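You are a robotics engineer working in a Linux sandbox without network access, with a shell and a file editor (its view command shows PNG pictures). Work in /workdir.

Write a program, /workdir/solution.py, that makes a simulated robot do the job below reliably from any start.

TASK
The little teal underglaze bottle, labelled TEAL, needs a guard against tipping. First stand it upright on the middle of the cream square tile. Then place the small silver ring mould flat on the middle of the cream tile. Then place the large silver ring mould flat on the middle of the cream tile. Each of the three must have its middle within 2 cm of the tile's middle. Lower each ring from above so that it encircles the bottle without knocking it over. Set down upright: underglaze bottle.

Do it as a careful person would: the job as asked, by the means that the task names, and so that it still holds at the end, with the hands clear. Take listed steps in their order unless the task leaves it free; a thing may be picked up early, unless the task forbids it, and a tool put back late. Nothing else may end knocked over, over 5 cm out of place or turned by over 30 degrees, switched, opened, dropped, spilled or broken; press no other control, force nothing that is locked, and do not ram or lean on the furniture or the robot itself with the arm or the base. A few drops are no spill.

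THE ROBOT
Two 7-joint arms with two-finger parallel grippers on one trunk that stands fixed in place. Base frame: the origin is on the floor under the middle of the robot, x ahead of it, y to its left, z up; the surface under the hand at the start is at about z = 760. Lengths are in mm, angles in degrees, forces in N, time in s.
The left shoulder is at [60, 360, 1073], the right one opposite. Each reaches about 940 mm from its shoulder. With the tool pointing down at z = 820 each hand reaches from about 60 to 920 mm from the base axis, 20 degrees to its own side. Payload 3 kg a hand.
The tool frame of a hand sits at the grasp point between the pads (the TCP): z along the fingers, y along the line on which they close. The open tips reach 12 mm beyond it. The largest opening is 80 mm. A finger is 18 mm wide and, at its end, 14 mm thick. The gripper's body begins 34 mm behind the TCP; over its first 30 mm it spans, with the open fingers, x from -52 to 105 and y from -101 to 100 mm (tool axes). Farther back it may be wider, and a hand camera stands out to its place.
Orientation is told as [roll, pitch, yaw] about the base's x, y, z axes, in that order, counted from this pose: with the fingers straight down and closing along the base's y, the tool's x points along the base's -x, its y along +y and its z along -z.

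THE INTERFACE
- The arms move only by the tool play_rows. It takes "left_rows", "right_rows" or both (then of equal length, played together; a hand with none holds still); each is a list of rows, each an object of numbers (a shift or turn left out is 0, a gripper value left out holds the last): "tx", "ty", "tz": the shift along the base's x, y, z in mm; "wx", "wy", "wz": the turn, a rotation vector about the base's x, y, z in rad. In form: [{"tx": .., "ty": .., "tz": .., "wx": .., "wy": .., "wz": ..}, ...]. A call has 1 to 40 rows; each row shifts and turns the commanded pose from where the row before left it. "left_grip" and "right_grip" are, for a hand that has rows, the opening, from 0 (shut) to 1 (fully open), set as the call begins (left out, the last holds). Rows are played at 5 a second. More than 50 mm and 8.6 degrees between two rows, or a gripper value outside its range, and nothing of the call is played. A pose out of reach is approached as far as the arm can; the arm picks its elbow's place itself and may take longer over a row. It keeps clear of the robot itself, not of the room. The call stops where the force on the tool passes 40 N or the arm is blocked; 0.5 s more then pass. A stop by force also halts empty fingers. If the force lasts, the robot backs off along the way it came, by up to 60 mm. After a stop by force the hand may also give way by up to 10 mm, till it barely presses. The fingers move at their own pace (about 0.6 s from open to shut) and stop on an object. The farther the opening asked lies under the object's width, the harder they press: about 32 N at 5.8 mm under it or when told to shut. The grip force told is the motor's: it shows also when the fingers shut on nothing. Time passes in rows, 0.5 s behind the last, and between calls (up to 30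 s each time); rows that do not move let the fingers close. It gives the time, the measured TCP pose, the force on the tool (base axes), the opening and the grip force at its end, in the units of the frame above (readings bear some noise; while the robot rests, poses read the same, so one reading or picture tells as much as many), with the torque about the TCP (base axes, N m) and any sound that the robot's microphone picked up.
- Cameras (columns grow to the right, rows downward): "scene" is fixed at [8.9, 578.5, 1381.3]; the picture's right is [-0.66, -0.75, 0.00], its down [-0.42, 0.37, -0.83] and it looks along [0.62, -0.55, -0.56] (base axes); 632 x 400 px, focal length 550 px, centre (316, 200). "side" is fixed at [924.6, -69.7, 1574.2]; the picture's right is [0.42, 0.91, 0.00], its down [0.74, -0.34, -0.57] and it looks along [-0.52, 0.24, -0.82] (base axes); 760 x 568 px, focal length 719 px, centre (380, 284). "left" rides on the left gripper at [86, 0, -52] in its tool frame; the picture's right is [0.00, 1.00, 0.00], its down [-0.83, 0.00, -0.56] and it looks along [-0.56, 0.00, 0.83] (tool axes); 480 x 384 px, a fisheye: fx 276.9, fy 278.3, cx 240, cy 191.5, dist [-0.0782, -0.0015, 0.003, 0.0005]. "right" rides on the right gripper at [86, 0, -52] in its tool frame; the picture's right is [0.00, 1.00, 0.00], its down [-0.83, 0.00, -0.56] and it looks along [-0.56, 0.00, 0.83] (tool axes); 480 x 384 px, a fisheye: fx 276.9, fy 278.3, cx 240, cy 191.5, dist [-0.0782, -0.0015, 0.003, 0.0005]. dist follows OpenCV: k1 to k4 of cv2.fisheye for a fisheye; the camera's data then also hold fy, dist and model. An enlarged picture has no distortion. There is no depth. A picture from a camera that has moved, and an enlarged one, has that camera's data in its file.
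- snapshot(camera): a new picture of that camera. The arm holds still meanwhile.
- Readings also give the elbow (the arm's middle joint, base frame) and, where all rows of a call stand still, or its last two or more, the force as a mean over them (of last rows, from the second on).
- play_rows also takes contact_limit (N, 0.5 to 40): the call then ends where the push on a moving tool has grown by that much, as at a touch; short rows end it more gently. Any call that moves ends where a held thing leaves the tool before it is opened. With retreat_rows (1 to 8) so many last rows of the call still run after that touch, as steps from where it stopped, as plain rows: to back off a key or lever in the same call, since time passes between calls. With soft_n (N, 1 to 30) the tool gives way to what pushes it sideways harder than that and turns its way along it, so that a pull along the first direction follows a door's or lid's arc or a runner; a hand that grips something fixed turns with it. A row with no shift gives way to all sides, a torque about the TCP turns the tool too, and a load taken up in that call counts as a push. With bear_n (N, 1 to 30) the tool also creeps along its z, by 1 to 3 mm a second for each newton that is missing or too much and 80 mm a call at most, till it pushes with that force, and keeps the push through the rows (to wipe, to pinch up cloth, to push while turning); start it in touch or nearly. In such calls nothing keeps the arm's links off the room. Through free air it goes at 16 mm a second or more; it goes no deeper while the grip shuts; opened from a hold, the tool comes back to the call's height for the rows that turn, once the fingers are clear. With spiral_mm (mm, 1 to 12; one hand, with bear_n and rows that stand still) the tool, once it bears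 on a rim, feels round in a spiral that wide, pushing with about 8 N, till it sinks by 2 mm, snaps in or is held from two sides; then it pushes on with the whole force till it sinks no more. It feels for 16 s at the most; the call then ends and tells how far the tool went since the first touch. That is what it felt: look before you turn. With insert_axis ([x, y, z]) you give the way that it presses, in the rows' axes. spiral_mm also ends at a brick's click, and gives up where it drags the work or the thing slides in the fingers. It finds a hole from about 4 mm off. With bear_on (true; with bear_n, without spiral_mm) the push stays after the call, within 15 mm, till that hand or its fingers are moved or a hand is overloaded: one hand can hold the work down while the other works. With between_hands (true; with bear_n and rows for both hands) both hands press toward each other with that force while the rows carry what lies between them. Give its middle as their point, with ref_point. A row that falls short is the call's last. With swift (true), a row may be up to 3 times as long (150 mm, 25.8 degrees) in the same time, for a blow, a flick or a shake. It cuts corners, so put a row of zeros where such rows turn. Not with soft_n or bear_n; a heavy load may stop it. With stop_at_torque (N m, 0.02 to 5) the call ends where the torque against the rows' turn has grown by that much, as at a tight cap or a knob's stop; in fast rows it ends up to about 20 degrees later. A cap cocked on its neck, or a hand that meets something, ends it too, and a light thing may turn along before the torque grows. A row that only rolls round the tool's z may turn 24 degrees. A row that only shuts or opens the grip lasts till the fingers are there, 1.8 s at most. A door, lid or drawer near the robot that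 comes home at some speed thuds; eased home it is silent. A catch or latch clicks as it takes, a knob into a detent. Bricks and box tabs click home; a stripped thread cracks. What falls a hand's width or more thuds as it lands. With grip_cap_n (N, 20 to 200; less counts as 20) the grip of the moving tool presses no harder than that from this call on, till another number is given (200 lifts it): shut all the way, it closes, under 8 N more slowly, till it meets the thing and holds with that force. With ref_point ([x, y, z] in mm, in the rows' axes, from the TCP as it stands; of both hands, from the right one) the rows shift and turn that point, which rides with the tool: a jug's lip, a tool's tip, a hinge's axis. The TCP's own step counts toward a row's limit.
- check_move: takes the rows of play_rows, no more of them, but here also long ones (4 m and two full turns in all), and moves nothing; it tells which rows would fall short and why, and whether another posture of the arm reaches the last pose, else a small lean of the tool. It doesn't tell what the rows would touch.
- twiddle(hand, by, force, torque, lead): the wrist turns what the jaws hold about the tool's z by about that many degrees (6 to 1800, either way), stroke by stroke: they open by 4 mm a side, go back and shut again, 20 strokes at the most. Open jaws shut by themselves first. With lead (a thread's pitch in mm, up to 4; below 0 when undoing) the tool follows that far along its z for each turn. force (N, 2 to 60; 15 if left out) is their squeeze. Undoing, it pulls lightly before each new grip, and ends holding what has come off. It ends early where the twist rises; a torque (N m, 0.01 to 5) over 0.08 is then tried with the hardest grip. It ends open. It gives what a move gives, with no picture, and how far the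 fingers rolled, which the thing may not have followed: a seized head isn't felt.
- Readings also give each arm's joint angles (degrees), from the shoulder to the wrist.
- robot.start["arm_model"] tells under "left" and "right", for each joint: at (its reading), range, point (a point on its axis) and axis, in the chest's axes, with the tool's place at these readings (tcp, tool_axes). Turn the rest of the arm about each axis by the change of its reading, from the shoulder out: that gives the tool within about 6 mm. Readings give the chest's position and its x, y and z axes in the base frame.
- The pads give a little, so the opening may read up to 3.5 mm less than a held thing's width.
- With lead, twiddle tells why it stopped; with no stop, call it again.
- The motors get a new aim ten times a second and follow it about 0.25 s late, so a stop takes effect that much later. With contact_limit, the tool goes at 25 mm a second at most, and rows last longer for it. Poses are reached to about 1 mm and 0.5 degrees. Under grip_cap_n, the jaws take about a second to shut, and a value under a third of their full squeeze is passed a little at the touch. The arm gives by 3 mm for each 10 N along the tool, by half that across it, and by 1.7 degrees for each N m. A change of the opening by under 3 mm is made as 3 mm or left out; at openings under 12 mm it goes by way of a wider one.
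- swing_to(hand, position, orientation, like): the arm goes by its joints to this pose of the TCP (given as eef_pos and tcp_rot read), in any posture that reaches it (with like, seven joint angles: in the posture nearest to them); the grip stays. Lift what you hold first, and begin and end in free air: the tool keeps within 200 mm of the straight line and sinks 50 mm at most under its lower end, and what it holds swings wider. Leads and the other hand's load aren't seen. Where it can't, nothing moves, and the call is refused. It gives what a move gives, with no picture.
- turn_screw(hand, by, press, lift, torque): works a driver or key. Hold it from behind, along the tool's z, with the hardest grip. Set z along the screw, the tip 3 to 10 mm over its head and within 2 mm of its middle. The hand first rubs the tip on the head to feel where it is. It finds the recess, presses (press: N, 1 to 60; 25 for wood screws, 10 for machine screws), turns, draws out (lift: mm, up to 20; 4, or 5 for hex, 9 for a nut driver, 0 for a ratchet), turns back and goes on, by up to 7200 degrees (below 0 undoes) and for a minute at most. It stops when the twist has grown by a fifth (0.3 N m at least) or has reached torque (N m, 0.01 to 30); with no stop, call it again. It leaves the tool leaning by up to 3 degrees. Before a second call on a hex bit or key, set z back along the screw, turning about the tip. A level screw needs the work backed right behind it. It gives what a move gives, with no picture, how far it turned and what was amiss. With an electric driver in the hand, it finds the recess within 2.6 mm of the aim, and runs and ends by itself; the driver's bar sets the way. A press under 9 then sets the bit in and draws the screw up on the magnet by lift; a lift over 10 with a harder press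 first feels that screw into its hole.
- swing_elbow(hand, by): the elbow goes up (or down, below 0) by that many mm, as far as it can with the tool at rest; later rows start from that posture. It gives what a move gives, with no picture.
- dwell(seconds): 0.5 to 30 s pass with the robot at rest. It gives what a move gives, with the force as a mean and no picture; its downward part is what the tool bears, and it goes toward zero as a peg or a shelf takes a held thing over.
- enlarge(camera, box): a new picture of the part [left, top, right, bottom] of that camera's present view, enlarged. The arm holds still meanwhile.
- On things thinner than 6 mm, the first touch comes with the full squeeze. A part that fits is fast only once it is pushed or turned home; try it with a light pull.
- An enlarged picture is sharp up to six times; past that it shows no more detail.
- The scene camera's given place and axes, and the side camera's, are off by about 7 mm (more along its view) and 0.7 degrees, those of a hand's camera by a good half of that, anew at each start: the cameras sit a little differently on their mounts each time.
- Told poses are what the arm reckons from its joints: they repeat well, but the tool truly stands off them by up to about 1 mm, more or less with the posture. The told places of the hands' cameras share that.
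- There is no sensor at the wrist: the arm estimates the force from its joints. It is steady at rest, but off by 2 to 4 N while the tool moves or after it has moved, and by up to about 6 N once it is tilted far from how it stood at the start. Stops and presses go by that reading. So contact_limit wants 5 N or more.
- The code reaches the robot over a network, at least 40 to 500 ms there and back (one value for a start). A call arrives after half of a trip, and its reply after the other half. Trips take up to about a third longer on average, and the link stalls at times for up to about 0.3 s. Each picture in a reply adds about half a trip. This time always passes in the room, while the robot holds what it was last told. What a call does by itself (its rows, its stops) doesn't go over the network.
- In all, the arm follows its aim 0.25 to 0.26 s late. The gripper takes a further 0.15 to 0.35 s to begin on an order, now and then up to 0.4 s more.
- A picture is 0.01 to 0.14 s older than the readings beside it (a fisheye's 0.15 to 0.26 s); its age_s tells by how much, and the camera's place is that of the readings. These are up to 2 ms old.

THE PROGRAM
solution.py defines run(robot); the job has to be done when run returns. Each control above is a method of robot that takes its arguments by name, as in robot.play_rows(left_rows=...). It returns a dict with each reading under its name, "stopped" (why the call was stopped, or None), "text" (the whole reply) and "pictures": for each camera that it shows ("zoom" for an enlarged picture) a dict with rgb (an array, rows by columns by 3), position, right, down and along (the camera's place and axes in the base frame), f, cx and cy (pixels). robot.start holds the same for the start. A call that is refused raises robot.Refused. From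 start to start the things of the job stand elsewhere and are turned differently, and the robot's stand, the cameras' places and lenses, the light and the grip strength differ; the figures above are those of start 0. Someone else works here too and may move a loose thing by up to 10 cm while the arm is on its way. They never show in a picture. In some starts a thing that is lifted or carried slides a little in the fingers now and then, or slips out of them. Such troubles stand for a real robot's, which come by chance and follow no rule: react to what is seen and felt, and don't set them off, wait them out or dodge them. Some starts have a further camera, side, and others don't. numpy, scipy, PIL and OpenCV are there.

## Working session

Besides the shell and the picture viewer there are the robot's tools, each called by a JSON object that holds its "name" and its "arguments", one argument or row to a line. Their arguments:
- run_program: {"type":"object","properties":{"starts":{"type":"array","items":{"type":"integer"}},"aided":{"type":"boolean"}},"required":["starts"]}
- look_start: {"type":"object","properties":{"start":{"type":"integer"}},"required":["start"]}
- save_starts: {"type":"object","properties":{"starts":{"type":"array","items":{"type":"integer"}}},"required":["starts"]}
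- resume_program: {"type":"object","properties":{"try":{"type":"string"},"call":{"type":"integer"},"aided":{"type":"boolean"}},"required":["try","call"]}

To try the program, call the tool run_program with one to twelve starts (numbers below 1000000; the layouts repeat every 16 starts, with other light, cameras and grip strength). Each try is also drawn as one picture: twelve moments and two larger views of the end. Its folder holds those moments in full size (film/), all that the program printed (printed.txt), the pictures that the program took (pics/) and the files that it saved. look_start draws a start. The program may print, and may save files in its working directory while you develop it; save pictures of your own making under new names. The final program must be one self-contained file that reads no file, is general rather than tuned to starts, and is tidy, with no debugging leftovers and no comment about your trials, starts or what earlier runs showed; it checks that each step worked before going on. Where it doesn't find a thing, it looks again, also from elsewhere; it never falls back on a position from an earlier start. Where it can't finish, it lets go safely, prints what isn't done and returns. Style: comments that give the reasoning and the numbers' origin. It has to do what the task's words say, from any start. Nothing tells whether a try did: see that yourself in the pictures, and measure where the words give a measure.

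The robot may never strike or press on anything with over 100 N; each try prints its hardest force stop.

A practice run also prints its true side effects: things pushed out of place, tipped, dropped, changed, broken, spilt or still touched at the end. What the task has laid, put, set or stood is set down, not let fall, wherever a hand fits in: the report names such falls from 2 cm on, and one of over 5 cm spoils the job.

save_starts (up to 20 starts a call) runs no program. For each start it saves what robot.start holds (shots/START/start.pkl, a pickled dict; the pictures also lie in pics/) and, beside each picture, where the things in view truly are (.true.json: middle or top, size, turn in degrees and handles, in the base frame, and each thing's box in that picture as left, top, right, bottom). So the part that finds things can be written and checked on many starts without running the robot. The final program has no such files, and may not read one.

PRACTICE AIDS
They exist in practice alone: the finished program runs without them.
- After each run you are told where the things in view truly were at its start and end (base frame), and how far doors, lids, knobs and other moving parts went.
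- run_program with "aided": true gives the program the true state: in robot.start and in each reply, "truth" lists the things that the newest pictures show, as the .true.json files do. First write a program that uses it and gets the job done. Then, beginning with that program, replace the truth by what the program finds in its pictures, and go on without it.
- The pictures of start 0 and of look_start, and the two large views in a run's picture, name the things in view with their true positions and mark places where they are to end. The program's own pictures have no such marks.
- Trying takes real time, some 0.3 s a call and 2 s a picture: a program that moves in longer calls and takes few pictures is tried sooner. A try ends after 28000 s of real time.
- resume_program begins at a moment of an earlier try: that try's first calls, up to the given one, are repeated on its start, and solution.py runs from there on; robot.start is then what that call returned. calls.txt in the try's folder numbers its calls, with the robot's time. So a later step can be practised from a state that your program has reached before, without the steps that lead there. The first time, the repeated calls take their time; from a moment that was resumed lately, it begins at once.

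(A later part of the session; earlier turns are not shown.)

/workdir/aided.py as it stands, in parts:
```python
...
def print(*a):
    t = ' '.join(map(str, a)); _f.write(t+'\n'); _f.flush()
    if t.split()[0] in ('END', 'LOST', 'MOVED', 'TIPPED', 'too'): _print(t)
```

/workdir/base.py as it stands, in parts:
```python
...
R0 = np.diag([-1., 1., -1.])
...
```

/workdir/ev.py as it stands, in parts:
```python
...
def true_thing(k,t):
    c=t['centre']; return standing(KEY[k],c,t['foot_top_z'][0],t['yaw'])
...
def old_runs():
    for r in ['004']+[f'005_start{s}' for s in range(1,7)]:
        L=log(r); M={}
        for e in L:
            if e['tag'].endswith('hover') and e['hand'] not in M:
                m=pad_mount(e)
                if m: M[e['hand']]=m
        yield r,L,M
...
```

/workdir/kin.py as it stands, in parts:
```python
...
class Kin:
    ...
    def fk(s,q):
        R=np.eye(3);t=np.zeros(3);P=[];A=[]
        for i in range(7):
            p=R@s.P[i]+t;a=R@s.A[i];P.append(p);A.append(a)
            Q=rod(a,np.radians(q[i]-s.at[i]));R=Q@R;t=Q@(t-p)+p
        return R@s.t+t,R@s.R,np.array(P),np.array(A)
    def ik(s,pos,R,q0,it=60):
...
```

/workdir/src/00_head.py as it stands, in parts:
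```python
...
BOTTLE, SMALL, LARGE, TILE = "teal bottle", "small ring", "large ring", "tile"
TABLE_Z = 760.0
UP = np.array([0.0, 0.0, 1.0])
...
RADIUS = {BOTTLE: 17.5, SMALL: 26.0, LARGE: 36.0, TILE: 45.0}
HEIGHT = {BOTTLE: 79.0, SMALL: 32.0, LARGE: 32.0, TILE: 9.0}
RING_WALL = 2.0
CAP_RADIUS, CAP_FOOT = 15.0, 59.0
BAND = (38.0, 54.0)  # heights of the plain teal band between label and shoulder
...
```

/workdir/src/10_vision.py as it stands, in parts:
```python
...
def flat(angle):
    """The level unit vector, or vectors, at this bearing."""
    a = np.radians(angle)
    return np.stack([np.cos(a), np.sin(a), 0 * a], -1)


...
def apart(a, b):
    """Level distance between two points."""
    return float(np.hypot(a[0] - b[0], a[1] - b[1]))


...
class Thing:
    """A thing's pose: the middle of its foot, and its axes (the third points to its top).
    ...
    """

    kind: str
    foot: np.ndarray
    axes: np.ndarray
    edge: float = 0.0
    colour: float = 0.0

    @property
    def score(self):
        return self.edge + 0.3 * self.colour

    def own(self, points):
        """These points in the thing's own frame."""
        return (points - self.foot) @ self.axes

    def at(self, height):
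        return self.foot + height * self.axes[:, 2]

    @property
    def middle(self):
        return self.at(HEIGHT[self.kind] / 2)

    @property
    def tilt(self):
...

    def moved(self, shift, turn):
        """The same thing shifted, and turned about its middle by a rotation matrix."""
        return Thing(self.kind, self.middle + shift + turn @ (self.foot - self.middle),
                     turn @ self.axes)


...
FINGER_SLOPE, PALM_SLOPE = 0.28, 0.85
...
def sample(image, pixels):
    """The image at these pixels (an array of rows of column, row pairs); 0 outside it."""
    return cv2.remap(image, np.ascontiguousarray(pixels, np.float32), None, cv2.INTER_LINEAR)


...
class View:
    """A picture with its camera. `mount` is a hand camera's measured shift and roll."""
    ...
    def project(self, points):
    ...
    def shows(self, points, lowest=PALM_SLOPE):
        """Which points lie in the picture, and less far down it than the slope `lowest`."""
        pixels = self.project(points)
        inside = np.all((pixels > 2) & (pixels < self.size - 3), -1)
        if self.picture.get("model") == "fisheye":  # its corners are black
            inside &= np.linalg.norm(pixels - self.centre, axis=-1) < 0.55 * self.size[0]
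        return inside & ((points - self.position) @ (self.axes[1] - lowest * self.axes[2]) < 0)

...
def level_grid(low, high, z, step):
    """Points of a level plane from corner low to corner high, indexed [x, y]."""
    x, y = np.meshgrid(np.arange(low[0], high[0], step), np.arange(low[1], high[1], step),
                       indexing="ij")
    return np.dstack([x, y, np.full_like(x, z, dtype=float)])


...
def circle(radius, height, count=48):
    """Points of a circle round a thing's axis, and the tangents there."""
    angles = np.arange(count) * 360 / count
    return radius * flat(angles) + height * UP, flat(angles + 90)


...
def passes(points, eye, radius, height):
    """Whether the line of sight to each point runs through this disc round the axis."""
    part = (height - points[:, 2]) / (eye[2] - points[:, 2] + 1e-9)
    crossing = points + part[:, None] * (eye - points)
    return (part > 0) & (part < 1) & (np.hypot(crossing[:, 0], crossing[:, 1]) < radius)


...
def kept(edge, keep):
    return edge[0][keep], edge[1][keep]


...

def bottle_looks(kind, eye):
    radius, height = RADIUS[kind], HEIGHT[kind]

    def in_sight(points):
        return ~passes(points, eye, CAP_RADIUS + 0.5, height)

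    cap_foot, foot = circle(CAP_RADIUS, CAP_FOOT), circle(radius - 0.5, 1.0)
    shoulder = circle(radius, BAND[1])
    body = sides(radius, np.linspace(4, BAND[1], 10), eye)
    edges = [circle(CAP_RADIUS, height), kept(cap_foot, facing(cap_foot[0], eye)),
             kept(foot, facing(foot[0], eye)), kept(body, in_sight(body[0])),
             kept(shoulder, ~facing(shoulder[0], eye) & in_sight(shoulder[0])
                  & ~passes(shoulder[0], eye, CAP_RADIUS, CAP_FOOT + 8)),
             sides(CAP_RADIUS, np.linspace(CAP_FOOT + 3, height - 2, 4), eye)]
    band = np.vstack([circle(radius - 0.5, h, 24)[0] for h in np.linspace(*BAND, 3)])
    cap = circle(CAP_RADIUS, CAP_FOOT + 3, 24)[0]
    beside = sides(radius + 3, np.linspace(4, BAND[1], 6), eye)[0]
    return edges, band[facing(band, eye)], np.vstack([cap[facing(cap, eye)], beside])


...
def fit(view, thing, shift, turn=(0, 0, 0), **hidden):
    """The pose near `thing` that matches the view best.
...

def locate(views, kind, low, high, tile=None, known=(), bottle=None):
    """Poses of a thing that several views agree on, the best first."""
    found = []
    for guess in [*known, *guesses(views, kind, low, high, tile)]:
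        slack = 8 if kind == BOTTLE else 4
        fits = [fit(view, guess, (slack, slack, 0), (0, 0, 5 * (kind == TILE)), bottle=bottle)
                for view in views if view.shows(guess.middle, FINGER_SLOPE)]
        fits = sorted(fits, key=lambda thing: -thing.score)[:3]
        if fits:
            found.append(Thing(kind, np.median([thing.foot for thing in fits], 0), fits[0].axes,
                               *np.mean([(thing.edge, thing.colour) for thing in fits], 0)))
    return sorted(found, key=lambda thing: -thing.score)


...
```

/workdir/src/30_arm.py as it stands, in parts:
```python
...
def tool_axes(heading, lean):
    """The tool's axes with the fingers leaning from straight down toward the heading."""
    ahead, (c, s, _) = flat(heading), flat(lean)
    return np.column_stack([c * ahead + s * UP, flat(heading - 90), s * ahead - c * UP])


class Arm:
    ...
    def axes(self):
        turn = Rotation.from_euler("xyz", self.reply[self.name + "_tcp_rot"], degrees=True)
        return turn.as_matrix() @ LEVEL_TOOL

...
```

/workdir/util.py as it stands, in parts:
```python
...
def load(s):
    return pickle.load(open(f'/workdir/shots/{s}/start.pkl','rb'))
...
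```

View /workdir/runs/005_start5/film.png

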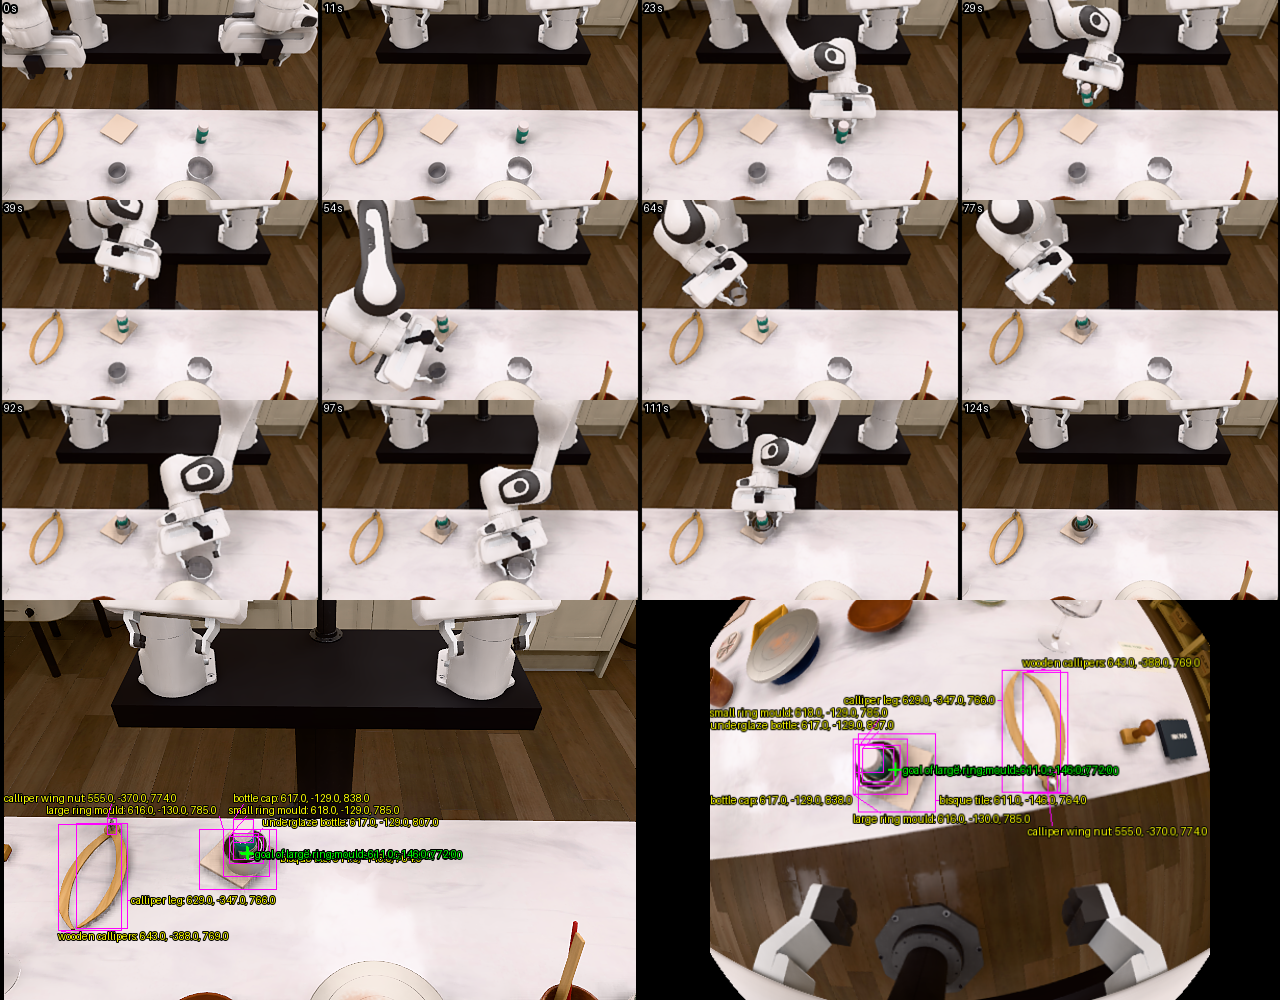

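```bash
cd /workdir && cat > t8.py <<'EOF'
from kin import *
np.set_printoptions(precision=0,suppress=True,linewidth=200)
st=load(0);K=Kin(st,'left')
for fam,seed in ((1,[0,40,0,110,-120,40,-50]),(-1,[0,40,0,110,120,40,50])):
  for r in (500,650,800):
    out=[]
    for d in (25,40,60,80):
        pos=np.array([60+r,360,787.]); psi=fam*d; R=tool_axes(psi,55)
        best=None
        for sd in (seed,[seed[0],40,0,110,-seed[4],40,-seed[6]]):
            q,e,P=K.ik(pos,R,sd,80)
            if e<1: best=q;break
        if best is None: out.append('x'); continue
        p,Rq,P,A=K.fk(q); F=np.array([[np.cos(np.radians(psi)),np.sin(np.radians(psi)),0],[-np.sin(np.radians(psi)),np.cos(np.radians(psi)),0],[0,0,1]])
        # wrist centre: point on axis 6 nearest axis 5
        t=np.linalg.lstsq(np.c_[A[5],-A[4]],P[4]-P[5],rcond=None)[0]; W=P[5]+t[0]*A[5]
        a=A[5]*np.sign(-A[5][2])
        out.append(f"{d}: W{F@(W-pos)} B{F@(W+130*a-pos)} fore{F@A[4]*100}")
    print(fam,r,' | '.join(out))
EOF
python3 t8.py
```

```text
1 500 25: W[-120.   17.  189.] B[-135.  145.  169.] fore[-22.  13.  97.] | 40: W[-121.   25.  188.] B[-143.  150.  157.] fore[-18.  21.  96.] | 60: W[-123.   33.  185.] B[-151.  154.  145.] fore[-9. 30. 95.] | 80: W[-124.   38.  184.] B[-156.  155.  138.] fore[ 3. 37. 93.]
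1 650 25: W[-124.   38.  184.] B[-156.  155.  138.] fore[-43.  22.  87.] | 40: W[-127.   48.  179.] B[-168.  157.  121.] fore[-34.  34.  88.] | 60: W[-130.   55.  175.] B[-177.  156.  108.] fore[-18.  48.  86.] | 80: W[-131.   58.  173.] B[-180.  156.  103.] fore[ 2. 59. 81.]
1 800 25: W[-140.   71.  161.] B[-200.  148.   75.] fore[-64.  29.  71.] | 40: W[-143.   75.  156.] B[-207.  143.   65.] fore[-51.  48.  71.] | 60: W[-146.   78.  153.] B[-211.  139.   59.] fore[-29.  70.  66.] | 80: W[-153.   83.  143.] B[-223.  126.   42.] fore[ 1. 92. 39.]
-1 500 25: W[-120.  -17.  189.] B[-135. -145.  169.] fore[-22. -13.  97.] | 40: W[-121.  -25.  188.] B[-142. -150.  157.] fore[-18. -21.  96.] | 60: W[-123.  -33.  186.] B[-151. -154.  145.] fore[ -9. -30.  95.] | 80: W[-124.  -38.  184.] B[-156. -155.  138.] fore[  3. -37.  93.]
-1 650 25: W[-124.  -38.  184.] B[-156. -155.  138.] fore[-43. -22.  87.] | 40: W[-127.  -48.  179.] B[-168. -157.  121.] fore[-34. -34.  88.] | 60: W[-130.  -55.  175.] B[-177. -156.  108.] fore[-18. -48.  86.] | 80: W[-131.  -58.  173.] B[-180. -156.  103.] fore[  2. -59.  81.]
-1 800 25: W[-140.  -71.  161.] B[-200. -148.   75.] fore[-64. -29.  71.] | 40: W[-143.  -75.  156.] B[-207. -143.   65.] fore[-51. -48.  71.] | 60: W[-146.  -78.  153.] B[-211. -139.   59.] fore[-29. -70.  66.] | 80: W[-153.  -83.  143.] B[-223. -127.   43.] fore[  1. -92.  39.]
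```

```bash
cd /workdir && cat > src/20_bench.py <<'EOF'


# ----------------------------------------------------------- room on the bench

BENCH_LOW, BENCH_HIGH = np.array([350.0, -750.0]), np.array([1050.0, 750.0])
CELL = 5.0
CELLS = level_grid(BENCH_LOW, BENCH_HIGH, TABLE_Z, CELL)


def read(chart, points):
    """What a chart of the bench's cells holds under these points."""
    index = np.rint((points[..., :2] - BENCH_LOW) / CELL).astype(int)
    index = np.clip(index, 0, np.subtract(chart.shape, 1))
    return chart[index[..., 0], index[..., 1]]


def widened(chart, margin):
    size = 2 * round(margin / CELL) + 1
    return cv2.dilate(chart, cv2.getStructuringElement(cv2.MORPH_ELLIPSE, (size, size)))


def footprint(thing, margin=0.0):
    """The cells that a thing covers."""
    if thing.kind == TILE:
        return np.abs(thing.own(CELLS)[..., :2]).max(-1) < RADIUS[TILE] + margin
    axis = [thing.at(height) for height in np.linspace(0, HEIGHT[thing.kind], 5)]
    distances = [np.linalg.norm((CELLS - point)[..., :2], axis=-1) for point in axis]
    return np.min(distances, 0) < RADIUS[thing.kind] + margin


class Bench:
    """Where the bench is, and how high its clutter may stand, from several views.

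    Space is free wherever some view sees bare bench through it. Clutter is taken
    to rise from the bench until it meets free space, so heights err on the tall side.
    """

    def __init__(self, views):
        def free(points):
            return np.any([view.shows(points, FINGER_SLOPE)
                           & (sample(view.bare, view.project(points)) > 0.5) for view in views], 0)

        bare = free(CELLS)
        labels, _ = ndimage.label(bare)
        largest = np.argwhere(labels == 1 + np.argmax(np.bincount(labels.ravel(), minlength=2)[1:]))
        top = np.zeros(bare.shape, np.uint8)
        if len(largest):
            cv2.fillConvexPoly(top, cv2.convexHull(largest[:, ::-1].astype(np.int32)), 1)
        self.from_edge = CELL * ndimage.distance_transform_edt(top)
        self.clutter = np.zeros(bare.shape)
        filled = ndimage.binary_opening(~bare & (self.from_edge > 2 * CELL), np.ones((2, 2)))
        for height in range(4, 200, 4):
            if filled.any():
                self.clutter[filled] = height
                filled[filled] = ~free(CELLS[None, filled] + height * UP)[0]

    def forget(self, thing):
        """Take a known thing, with its shadow, out of the clutter."""
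        self.clutter[footprint(thing, 14)] = 0

    def heights(self, things):
        """The chart of how high the clutter and these things reach."""
        chart = TABLE_Z + self.clutter
        for thing in things:
            chart = np.maximum(chart, footprint(thing) * thing.rims[:, 2].max())
        return chart


class Room:
    """How much room a hand has among the things of a chart of heights."""

    # Side margins, and what it weighs to come that near to something.
    WEIGHTS = {5: 10.0, 10: 3.0, 20: 1.0, 35: 0.4}

    def __init__(self, heights):
        self.charts = {margin: widened(heights, margin) for margin in self.WEIGHTS}

    def crowding(self, points):
        """0 where the points stand clear; from about 10 on they may touch something."""
        return sum(weight * np.sqrt(np.clip(read(self.charts[margin], points) + margin / 5
                                            - points[:, 2], 0, 20).sum() / 20)
                   for margin, weight in self.WEIGHTS.items())

    def lift(self, points):
        """How far the points have to rise to pass 18 mm over all that lies near."""
        return float(np.max(read(self.charts[20], points) + 18 - points[:, 2]))
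EOF
python3 - <<'EOF'
s=open('/workdir/src/10_vision.py').read()
s=s.replace('''    @property
    def tilt(self):''','''    @property
    def rims(self):
        """Points round its foot and round its top."""
        own = [RADIUS[self.kind] * flat(np.arange(0, 360, 15.0)) + height * UP
               for height in (0, HEIGHT[self.kind])]
        return self.foot + np.vstack(own) @ self.axes.T

    @property
    def tilt(self):''')
s=s.replace('''    def moved(self, shift, turn):
        """The same thing shifted, and turned about its middle by a rotation matrix."""
        return Thing(self.kind, self.middle + shift + turn @ (self.foot - self.middle),
                     turn @ self.axes)
''','''    def moved(self, shift, turn=np.eye(3), pivot=None):
        """The same thing turned by a rotation matrix about a pivot or its middle, and shifted."""
        pivot = self.middle if pivot is None else pivot
        return Thing(self.kind, pivot + shift + turn @ (self.foot - pivot), turn @ self.axes)
''')
s=s.replace('''def locate(views,''','''def fit_leaning(view, thing, shift, **hidden):
    """Like fit, but the thing may also lean, where that matches clearly better."""
    plain = fit(view, thing, shift, **hidden)
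    leaning = fit(view, plain, (1, 1, 2), (4, 4, 0), **hidden)
    return leaning if leaning.edge > plain.edge + 0.05 else plain


def locate(views,''')
open('/workdir/src/10_vision.py','w').write(s)
EOF
cat > t9.py <<'EOF'
from ev import *
from base import R0
def f(x): return np.round(x,1).tolist()
for r,L,M in old_runs():
    out={}
    for e in L:
        if e['hand'] not in M or '_' not in e['tag']: continue
        k,w=e['tag'].split('_'); v=View(e['pic'],M[e['hand']]); T={j:true_thing(j,e['truth'][j]) for j in 'btsl'}
        off=np.array([2.,-2,0]); o=None
        def show(j,g): return f"{j}{(g.at(HEIGHT[g.kind])-T[j].at(HEIGHT[g.kind])).round().astype(int).tolist()}{'t%.0f'%g.tilt if g.tilt>.5 else ''} {g.edge:.2f}/{g.colour:.1f}".replace(', ',',')
        if w=='lift': o=show(k,fit(v,T[k].moved(off),(2,2,3)) if k=='b' else fit_leaning(v,T[k].moved(off),(2,2,3)))
        if w in('hover','farz'): o=show(k,fit(v,T[k].moved(off),(4,4,0)))
        if w=='nearz': o=' '.join(show(j,fit(v,T[j].moved(off),(4,4,0),(0,0,4*(j=='t')),bottle=None if j=='b' else T['b'])) for j in dict(b='t',s='b',l='bs')[k])
        if w=='over': o=' '.join(show(j,fit(v,T[j].moved(off),(3,3,0),bottle=None if j=='b' else T['b'],lowest=FINGER_SLOPE if j=='t' else PALM_SLOPE)) for j in dict(b='t',s='b',l='bs')[k])
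        if w=='check' : o=' '.join(show(j,fit(v,T[j].moved(off),(4,4,0),(0,0,4*(j=='t')),bottle=None if j=='b' else T['b'])) for j in dict(b='tb',s='tbs',l='tbsl')[k])
        if o: out.setdefault(w,[]).append(o)
    if r[-1] in '4125':
      for w in out: print(r[-1],w,' | '.join(out[w]))
EOF
python3 t9.py
```

```text
4 farz b[1,0,0] 0.57/0.7 | s[0,-1,0] 0.82/0.9 | l[0,0,0] 0.80/1.0
4 hover b[1,0,0] 0.55/0.0 | s[0,-1,0] 0.76/1.0 | l[0,0,0] 0.76/1.0
4 lift b[-1,-1,-2] 0.74/0.0 | s[0,-1,0] 0.74/1.0 | l[1,0,0]t1 0.75/1.0
4 nearz t[0,0,0] 0.60/1.0 | b[1,-1,0] 0.49/0.6 | b[1,0,0] 0.40/0.5 s[1,0,0] 0.42/0.9
4 over t[0,-1,0] 0.73/1.0 | b[0,-1,0] 0.71/0.0 | b[1,0,0] 0.85/0.0 s[1,0,0] 0.72/0.6
4 check t[1,2,0] 0.67/1.0 b[1,0,0] 0.62/0.7 | t[1,-1,0] 0.69/1.0 b[1,-1,0] 0.66/0.8 s[0,-1,0] 0.73/0.7 | t[1,0,0] 0.65/0.9 b[1,0,0] 0.73/0.8 s[1,0,0] 0.77/0.5 l[1,0,0] 0.79/0.6
1 farz b[0,0,0] 0.55/0.8 | s[-1,0,0] 0.79/1.0 | l[-1,0,0] 0.76/1.0
1 hover b[0,1,0] 0.51/0.0 | s[-1,1,0] 0.81/1.0 | l[1,0,0] 0.78/1.0
1 lift b[-1,2,-2] 0.72/0.0 | s[0,1,0] 0.73/1.0 | l[-1,0,1] 0.69/1.0
1 nearz t[-2,1,0] 0.62/1.0 | b[-1,0,0] 0.49/0.7 | b[-1,0,0] 0.35/0.3 s[-1,0,0] 0.24/0.7
1 over t[-1,1,0] 0.74/1.0 | b[-1,0,0] 0.64/0.0 | b[-1,0,0] 0.89/0.0 s[0,0,0] 0.62/0.4
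1 check t[-1,0,0] 0.64/1.0 b[-1,0,0] 0.57/0.8 | t[-1,0,0] 0.65/1.0 b[-2,0,0] 0.65/0.8 s[-1,0,0] 0.73/0.6 | t[-1,0,0] 0.65/0.9 b[-1,0,0] 0.64/0.9 s[-1,0,0] 0.77/0.5 l[-1,1,0] 0.70/0.6
2 farz b[1,0,0] 0.54/0.7 | s[1,0,0] 0.81/1.0 | l[1,0,0] 0.81/1.0
2 hover b[1,0,0] 0.50/0.0 | s[1,-1,0] 0.81/0.9 | l[1,0,0] 0.75/1.0
2 lift b[1,0,-2] 0.67/0.0 | s[1,0,0] 0.71/1.0 | l[1,0,0] 0.73/1.0
2 nearz t[0,0,0] 0.61/1.0 | b[2,0,0] 0.48/0.7 | b[1,0,0] 0.42/0.8 s[0,0,0] 0.40/0.7
2 over t[3,-2,0] 0.68/1.0 | b[1,0,0] 0.75/0.0 | b[1,0,0] 0.86/0.0 s[1,0,0] 0.64/0.1
2 check t[0,1,0] 0.64/1.0 b[1,0,0] 0.58/0.7 | t[1,-1,0] 0.64/1.0 b[1,-1,0] 0.64/0.8 s[0,0,0] 0.76/0.7 | t[1,0,0] 0.61/0.8 b[1,0,0] 0.71/0.8 s[1,0,0] 0.78/0.5 l[1,0,0] 0.79/0.6
5 farz b[0,-1,0] 0.39/1.0 | s[-1,-1,0] 0.79/1.0 | l[-1,-1,0] 0.76/1.0
5 hover b[-1,0,0] 0.60/0.0 | s[-1,-1,0] 0.77/1.0 | l[0,-1,0] 0.73/1.0
5 lift b[-1,0,-2] 0.67/0.0 | s[-1,0,0] 0.73/1.0 | l[0,0,0] 0.76/1.0
5 nearz t[-2,0,0] 0.66/1.0 | b[-1,-1,0] 0.52/0.6 | b[0,-1,0] 0.42/0.6 s[-1,0,0] 0.35/0.8
5 over t[-1,1,0] 0.71/1.0 | b[-1,-1,0] 0.65/0.0 | b[-1,-1,0] 0.82/0.0 s[-1,0,0] 0.71/0.0
5 check t[-1,0,0] 0.71/1.0 b[-1,-1,0] 0.56/0.7 | t[-2,0,0] 0.74/1.0 b[-1,-1,0] 0.64/0.8 s[-1,-1,0] 0.71/0.7 | t[0,0,0] 0.60/0.7 b[0,-1,0] 0.65/0.9 s[-1,0,0] 0.78/0.4 l[0,0,0] 0.77/0.6
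```

```bash
cd /workdir && python3 - <<'EOF'
s=open('/workdir/src/10_vision.py').read()
s=s.replace("edges = [circle(CAP_RADIUS, height), kept(cap_foot","edges = [circle(CAP_RADIUS, CAP_RIM), kept(cap_foot")
s=s.replace("        return ~passes(points, eye, CAP_RADIUS + 0.5, height)","        return ~passes(points, eye, CAP_RADIUS + 0.5, CAP_RIM)")
s=s.replace("np.linspace(CAP_FOOT + 3, height - 2, 4)","np.linspace(CAP_FOOT + 3, CAP_RIM - 1, 4)")
s=s.replace('''def bottle_looks(kind, eye):
    radius, height = RADIUS[kind], HEIGHT[kind]
''','''def bottle_looks(kind, eye):
    radius = RADIUS[kind]
''')
open('/workdir/src/10_vision.py','w').write(s)
s=open('/workdir/src/00_head.py').read()
s=s.replace("CAP_RADIUS, CAP_FOOT = 15.0, 59.0","CAP_RADIUS, CAP_FOOT, CAP_RIM = 15.0, 59.0, 77.5  # the rim lies under a small chamfer")
open('/workdir/src/00_head.py','w').write(s)
EOF
cat > t10.py <<'EOF'
from ev import *
rng=np.random.default_rng(0); S={}
for r,L,M in old_runs():
    for e in L:
        if e['hand'] not in M or '_' not in e['tag']: continue
        k,w=e['tag'].split('_'); v=View(e['pic'],M[e['hand']]); T={j:true_thing(j,e['truth'][j]) for j in 'btsl'}
        js={'hover':k,'farz':k,'lift':k,'nearz':dict(b='t',s='b',l='b')[k],'over':dict(b='t',s='b',l='bs')[k],'check':dict(b='tb',s='tbs',l='tbsl')[k]}.get(w,'')
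        for j in js:
          for d in (0,10,20,35,60):
            g=fit(v,T[j].moved(d*flat(rng.uniform(0,360))),(4,4,3*(w=='lift')),(0,0,4*(j=='t')),bottle=None if j=='b' else T['b'],lowest=FINGER_SLOPE if (j,w)==('t','over') else PALM_SLOPE)
            ok=apart(g.foot,T[j].foot)<4
            S.setdefault((j,w),[[],[]])[ok].append((g.edge,g.score,apart(g.foot,T[j].foot)))
for k in sorted(S):
    a,b=(np.array(x) for x in S[k]); print(k,'true min',b.min(0)[:2],'false max',a.max(0)[:2],'at',round(a[a[:,1].argmax(),2]),len(b),len(a))
EOF
python3 t10.py
```

```text
('b', 'check') true min [0.59 0.8 ] false max [0.48 0.48] at 13 42 33
('b', 'farz') true min [0.54 0.77] false max [0.17 0.23] at 33 14 11
('b', 'hover') true min [0.65 0.65] false max [0.22 0.22] at 63 14 11
('b', 'lift') true min [0.67 0.67] false max [0.54 0.54] at 52 12 13
('b', 'nearz') true min [0.4  0.48] false max [0.34 0.34] at 53 28 22
('b', 'over') true min [0.61 0.61] false max [0.2 0.2] at 77 29 21
('l', 'check') true min [0.7  0.87] false max [0.17 0.3 ] at 77 20 5
('l', 'farz') true min [0.76 1.05] false max [0.14 0.3 ] at 72 20 5
('l', 'hover') true min [0.73 1.03] false max [0.24 0.39] at 72 20 5
('l', 'lift') true min [0.66 0.96] false max [0.26 0.55] at 76 16 9
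('s', 'check') true min [0.41 0.65] false max [0.5  0.63] at 10 31 19
('s', 'farz') true min [0.79 1.09] false max [0.5  0.73] at 8 14 11
('s', 'hover') true min [0.76 1.05] false max [0.19 0.45] at 58 18 7
('s', 'lift') true min [0.71 1.01] false max [0.27 0.41] at 60 16 9
('s', 'over') true min [0.6  0.68] false max [0.13 0.4 ] at 65 20 5
('t', 'check') true min [0.57 0.79] false max [0.34 0.43] at 19 57 18
('t', 'nearz') true min [0.6 0.9] false max [0.38 0.53] at 20 20 5
('t', 'over') true min [0.72 1.02] false max [0.75 1.05] at 5 8 17
```

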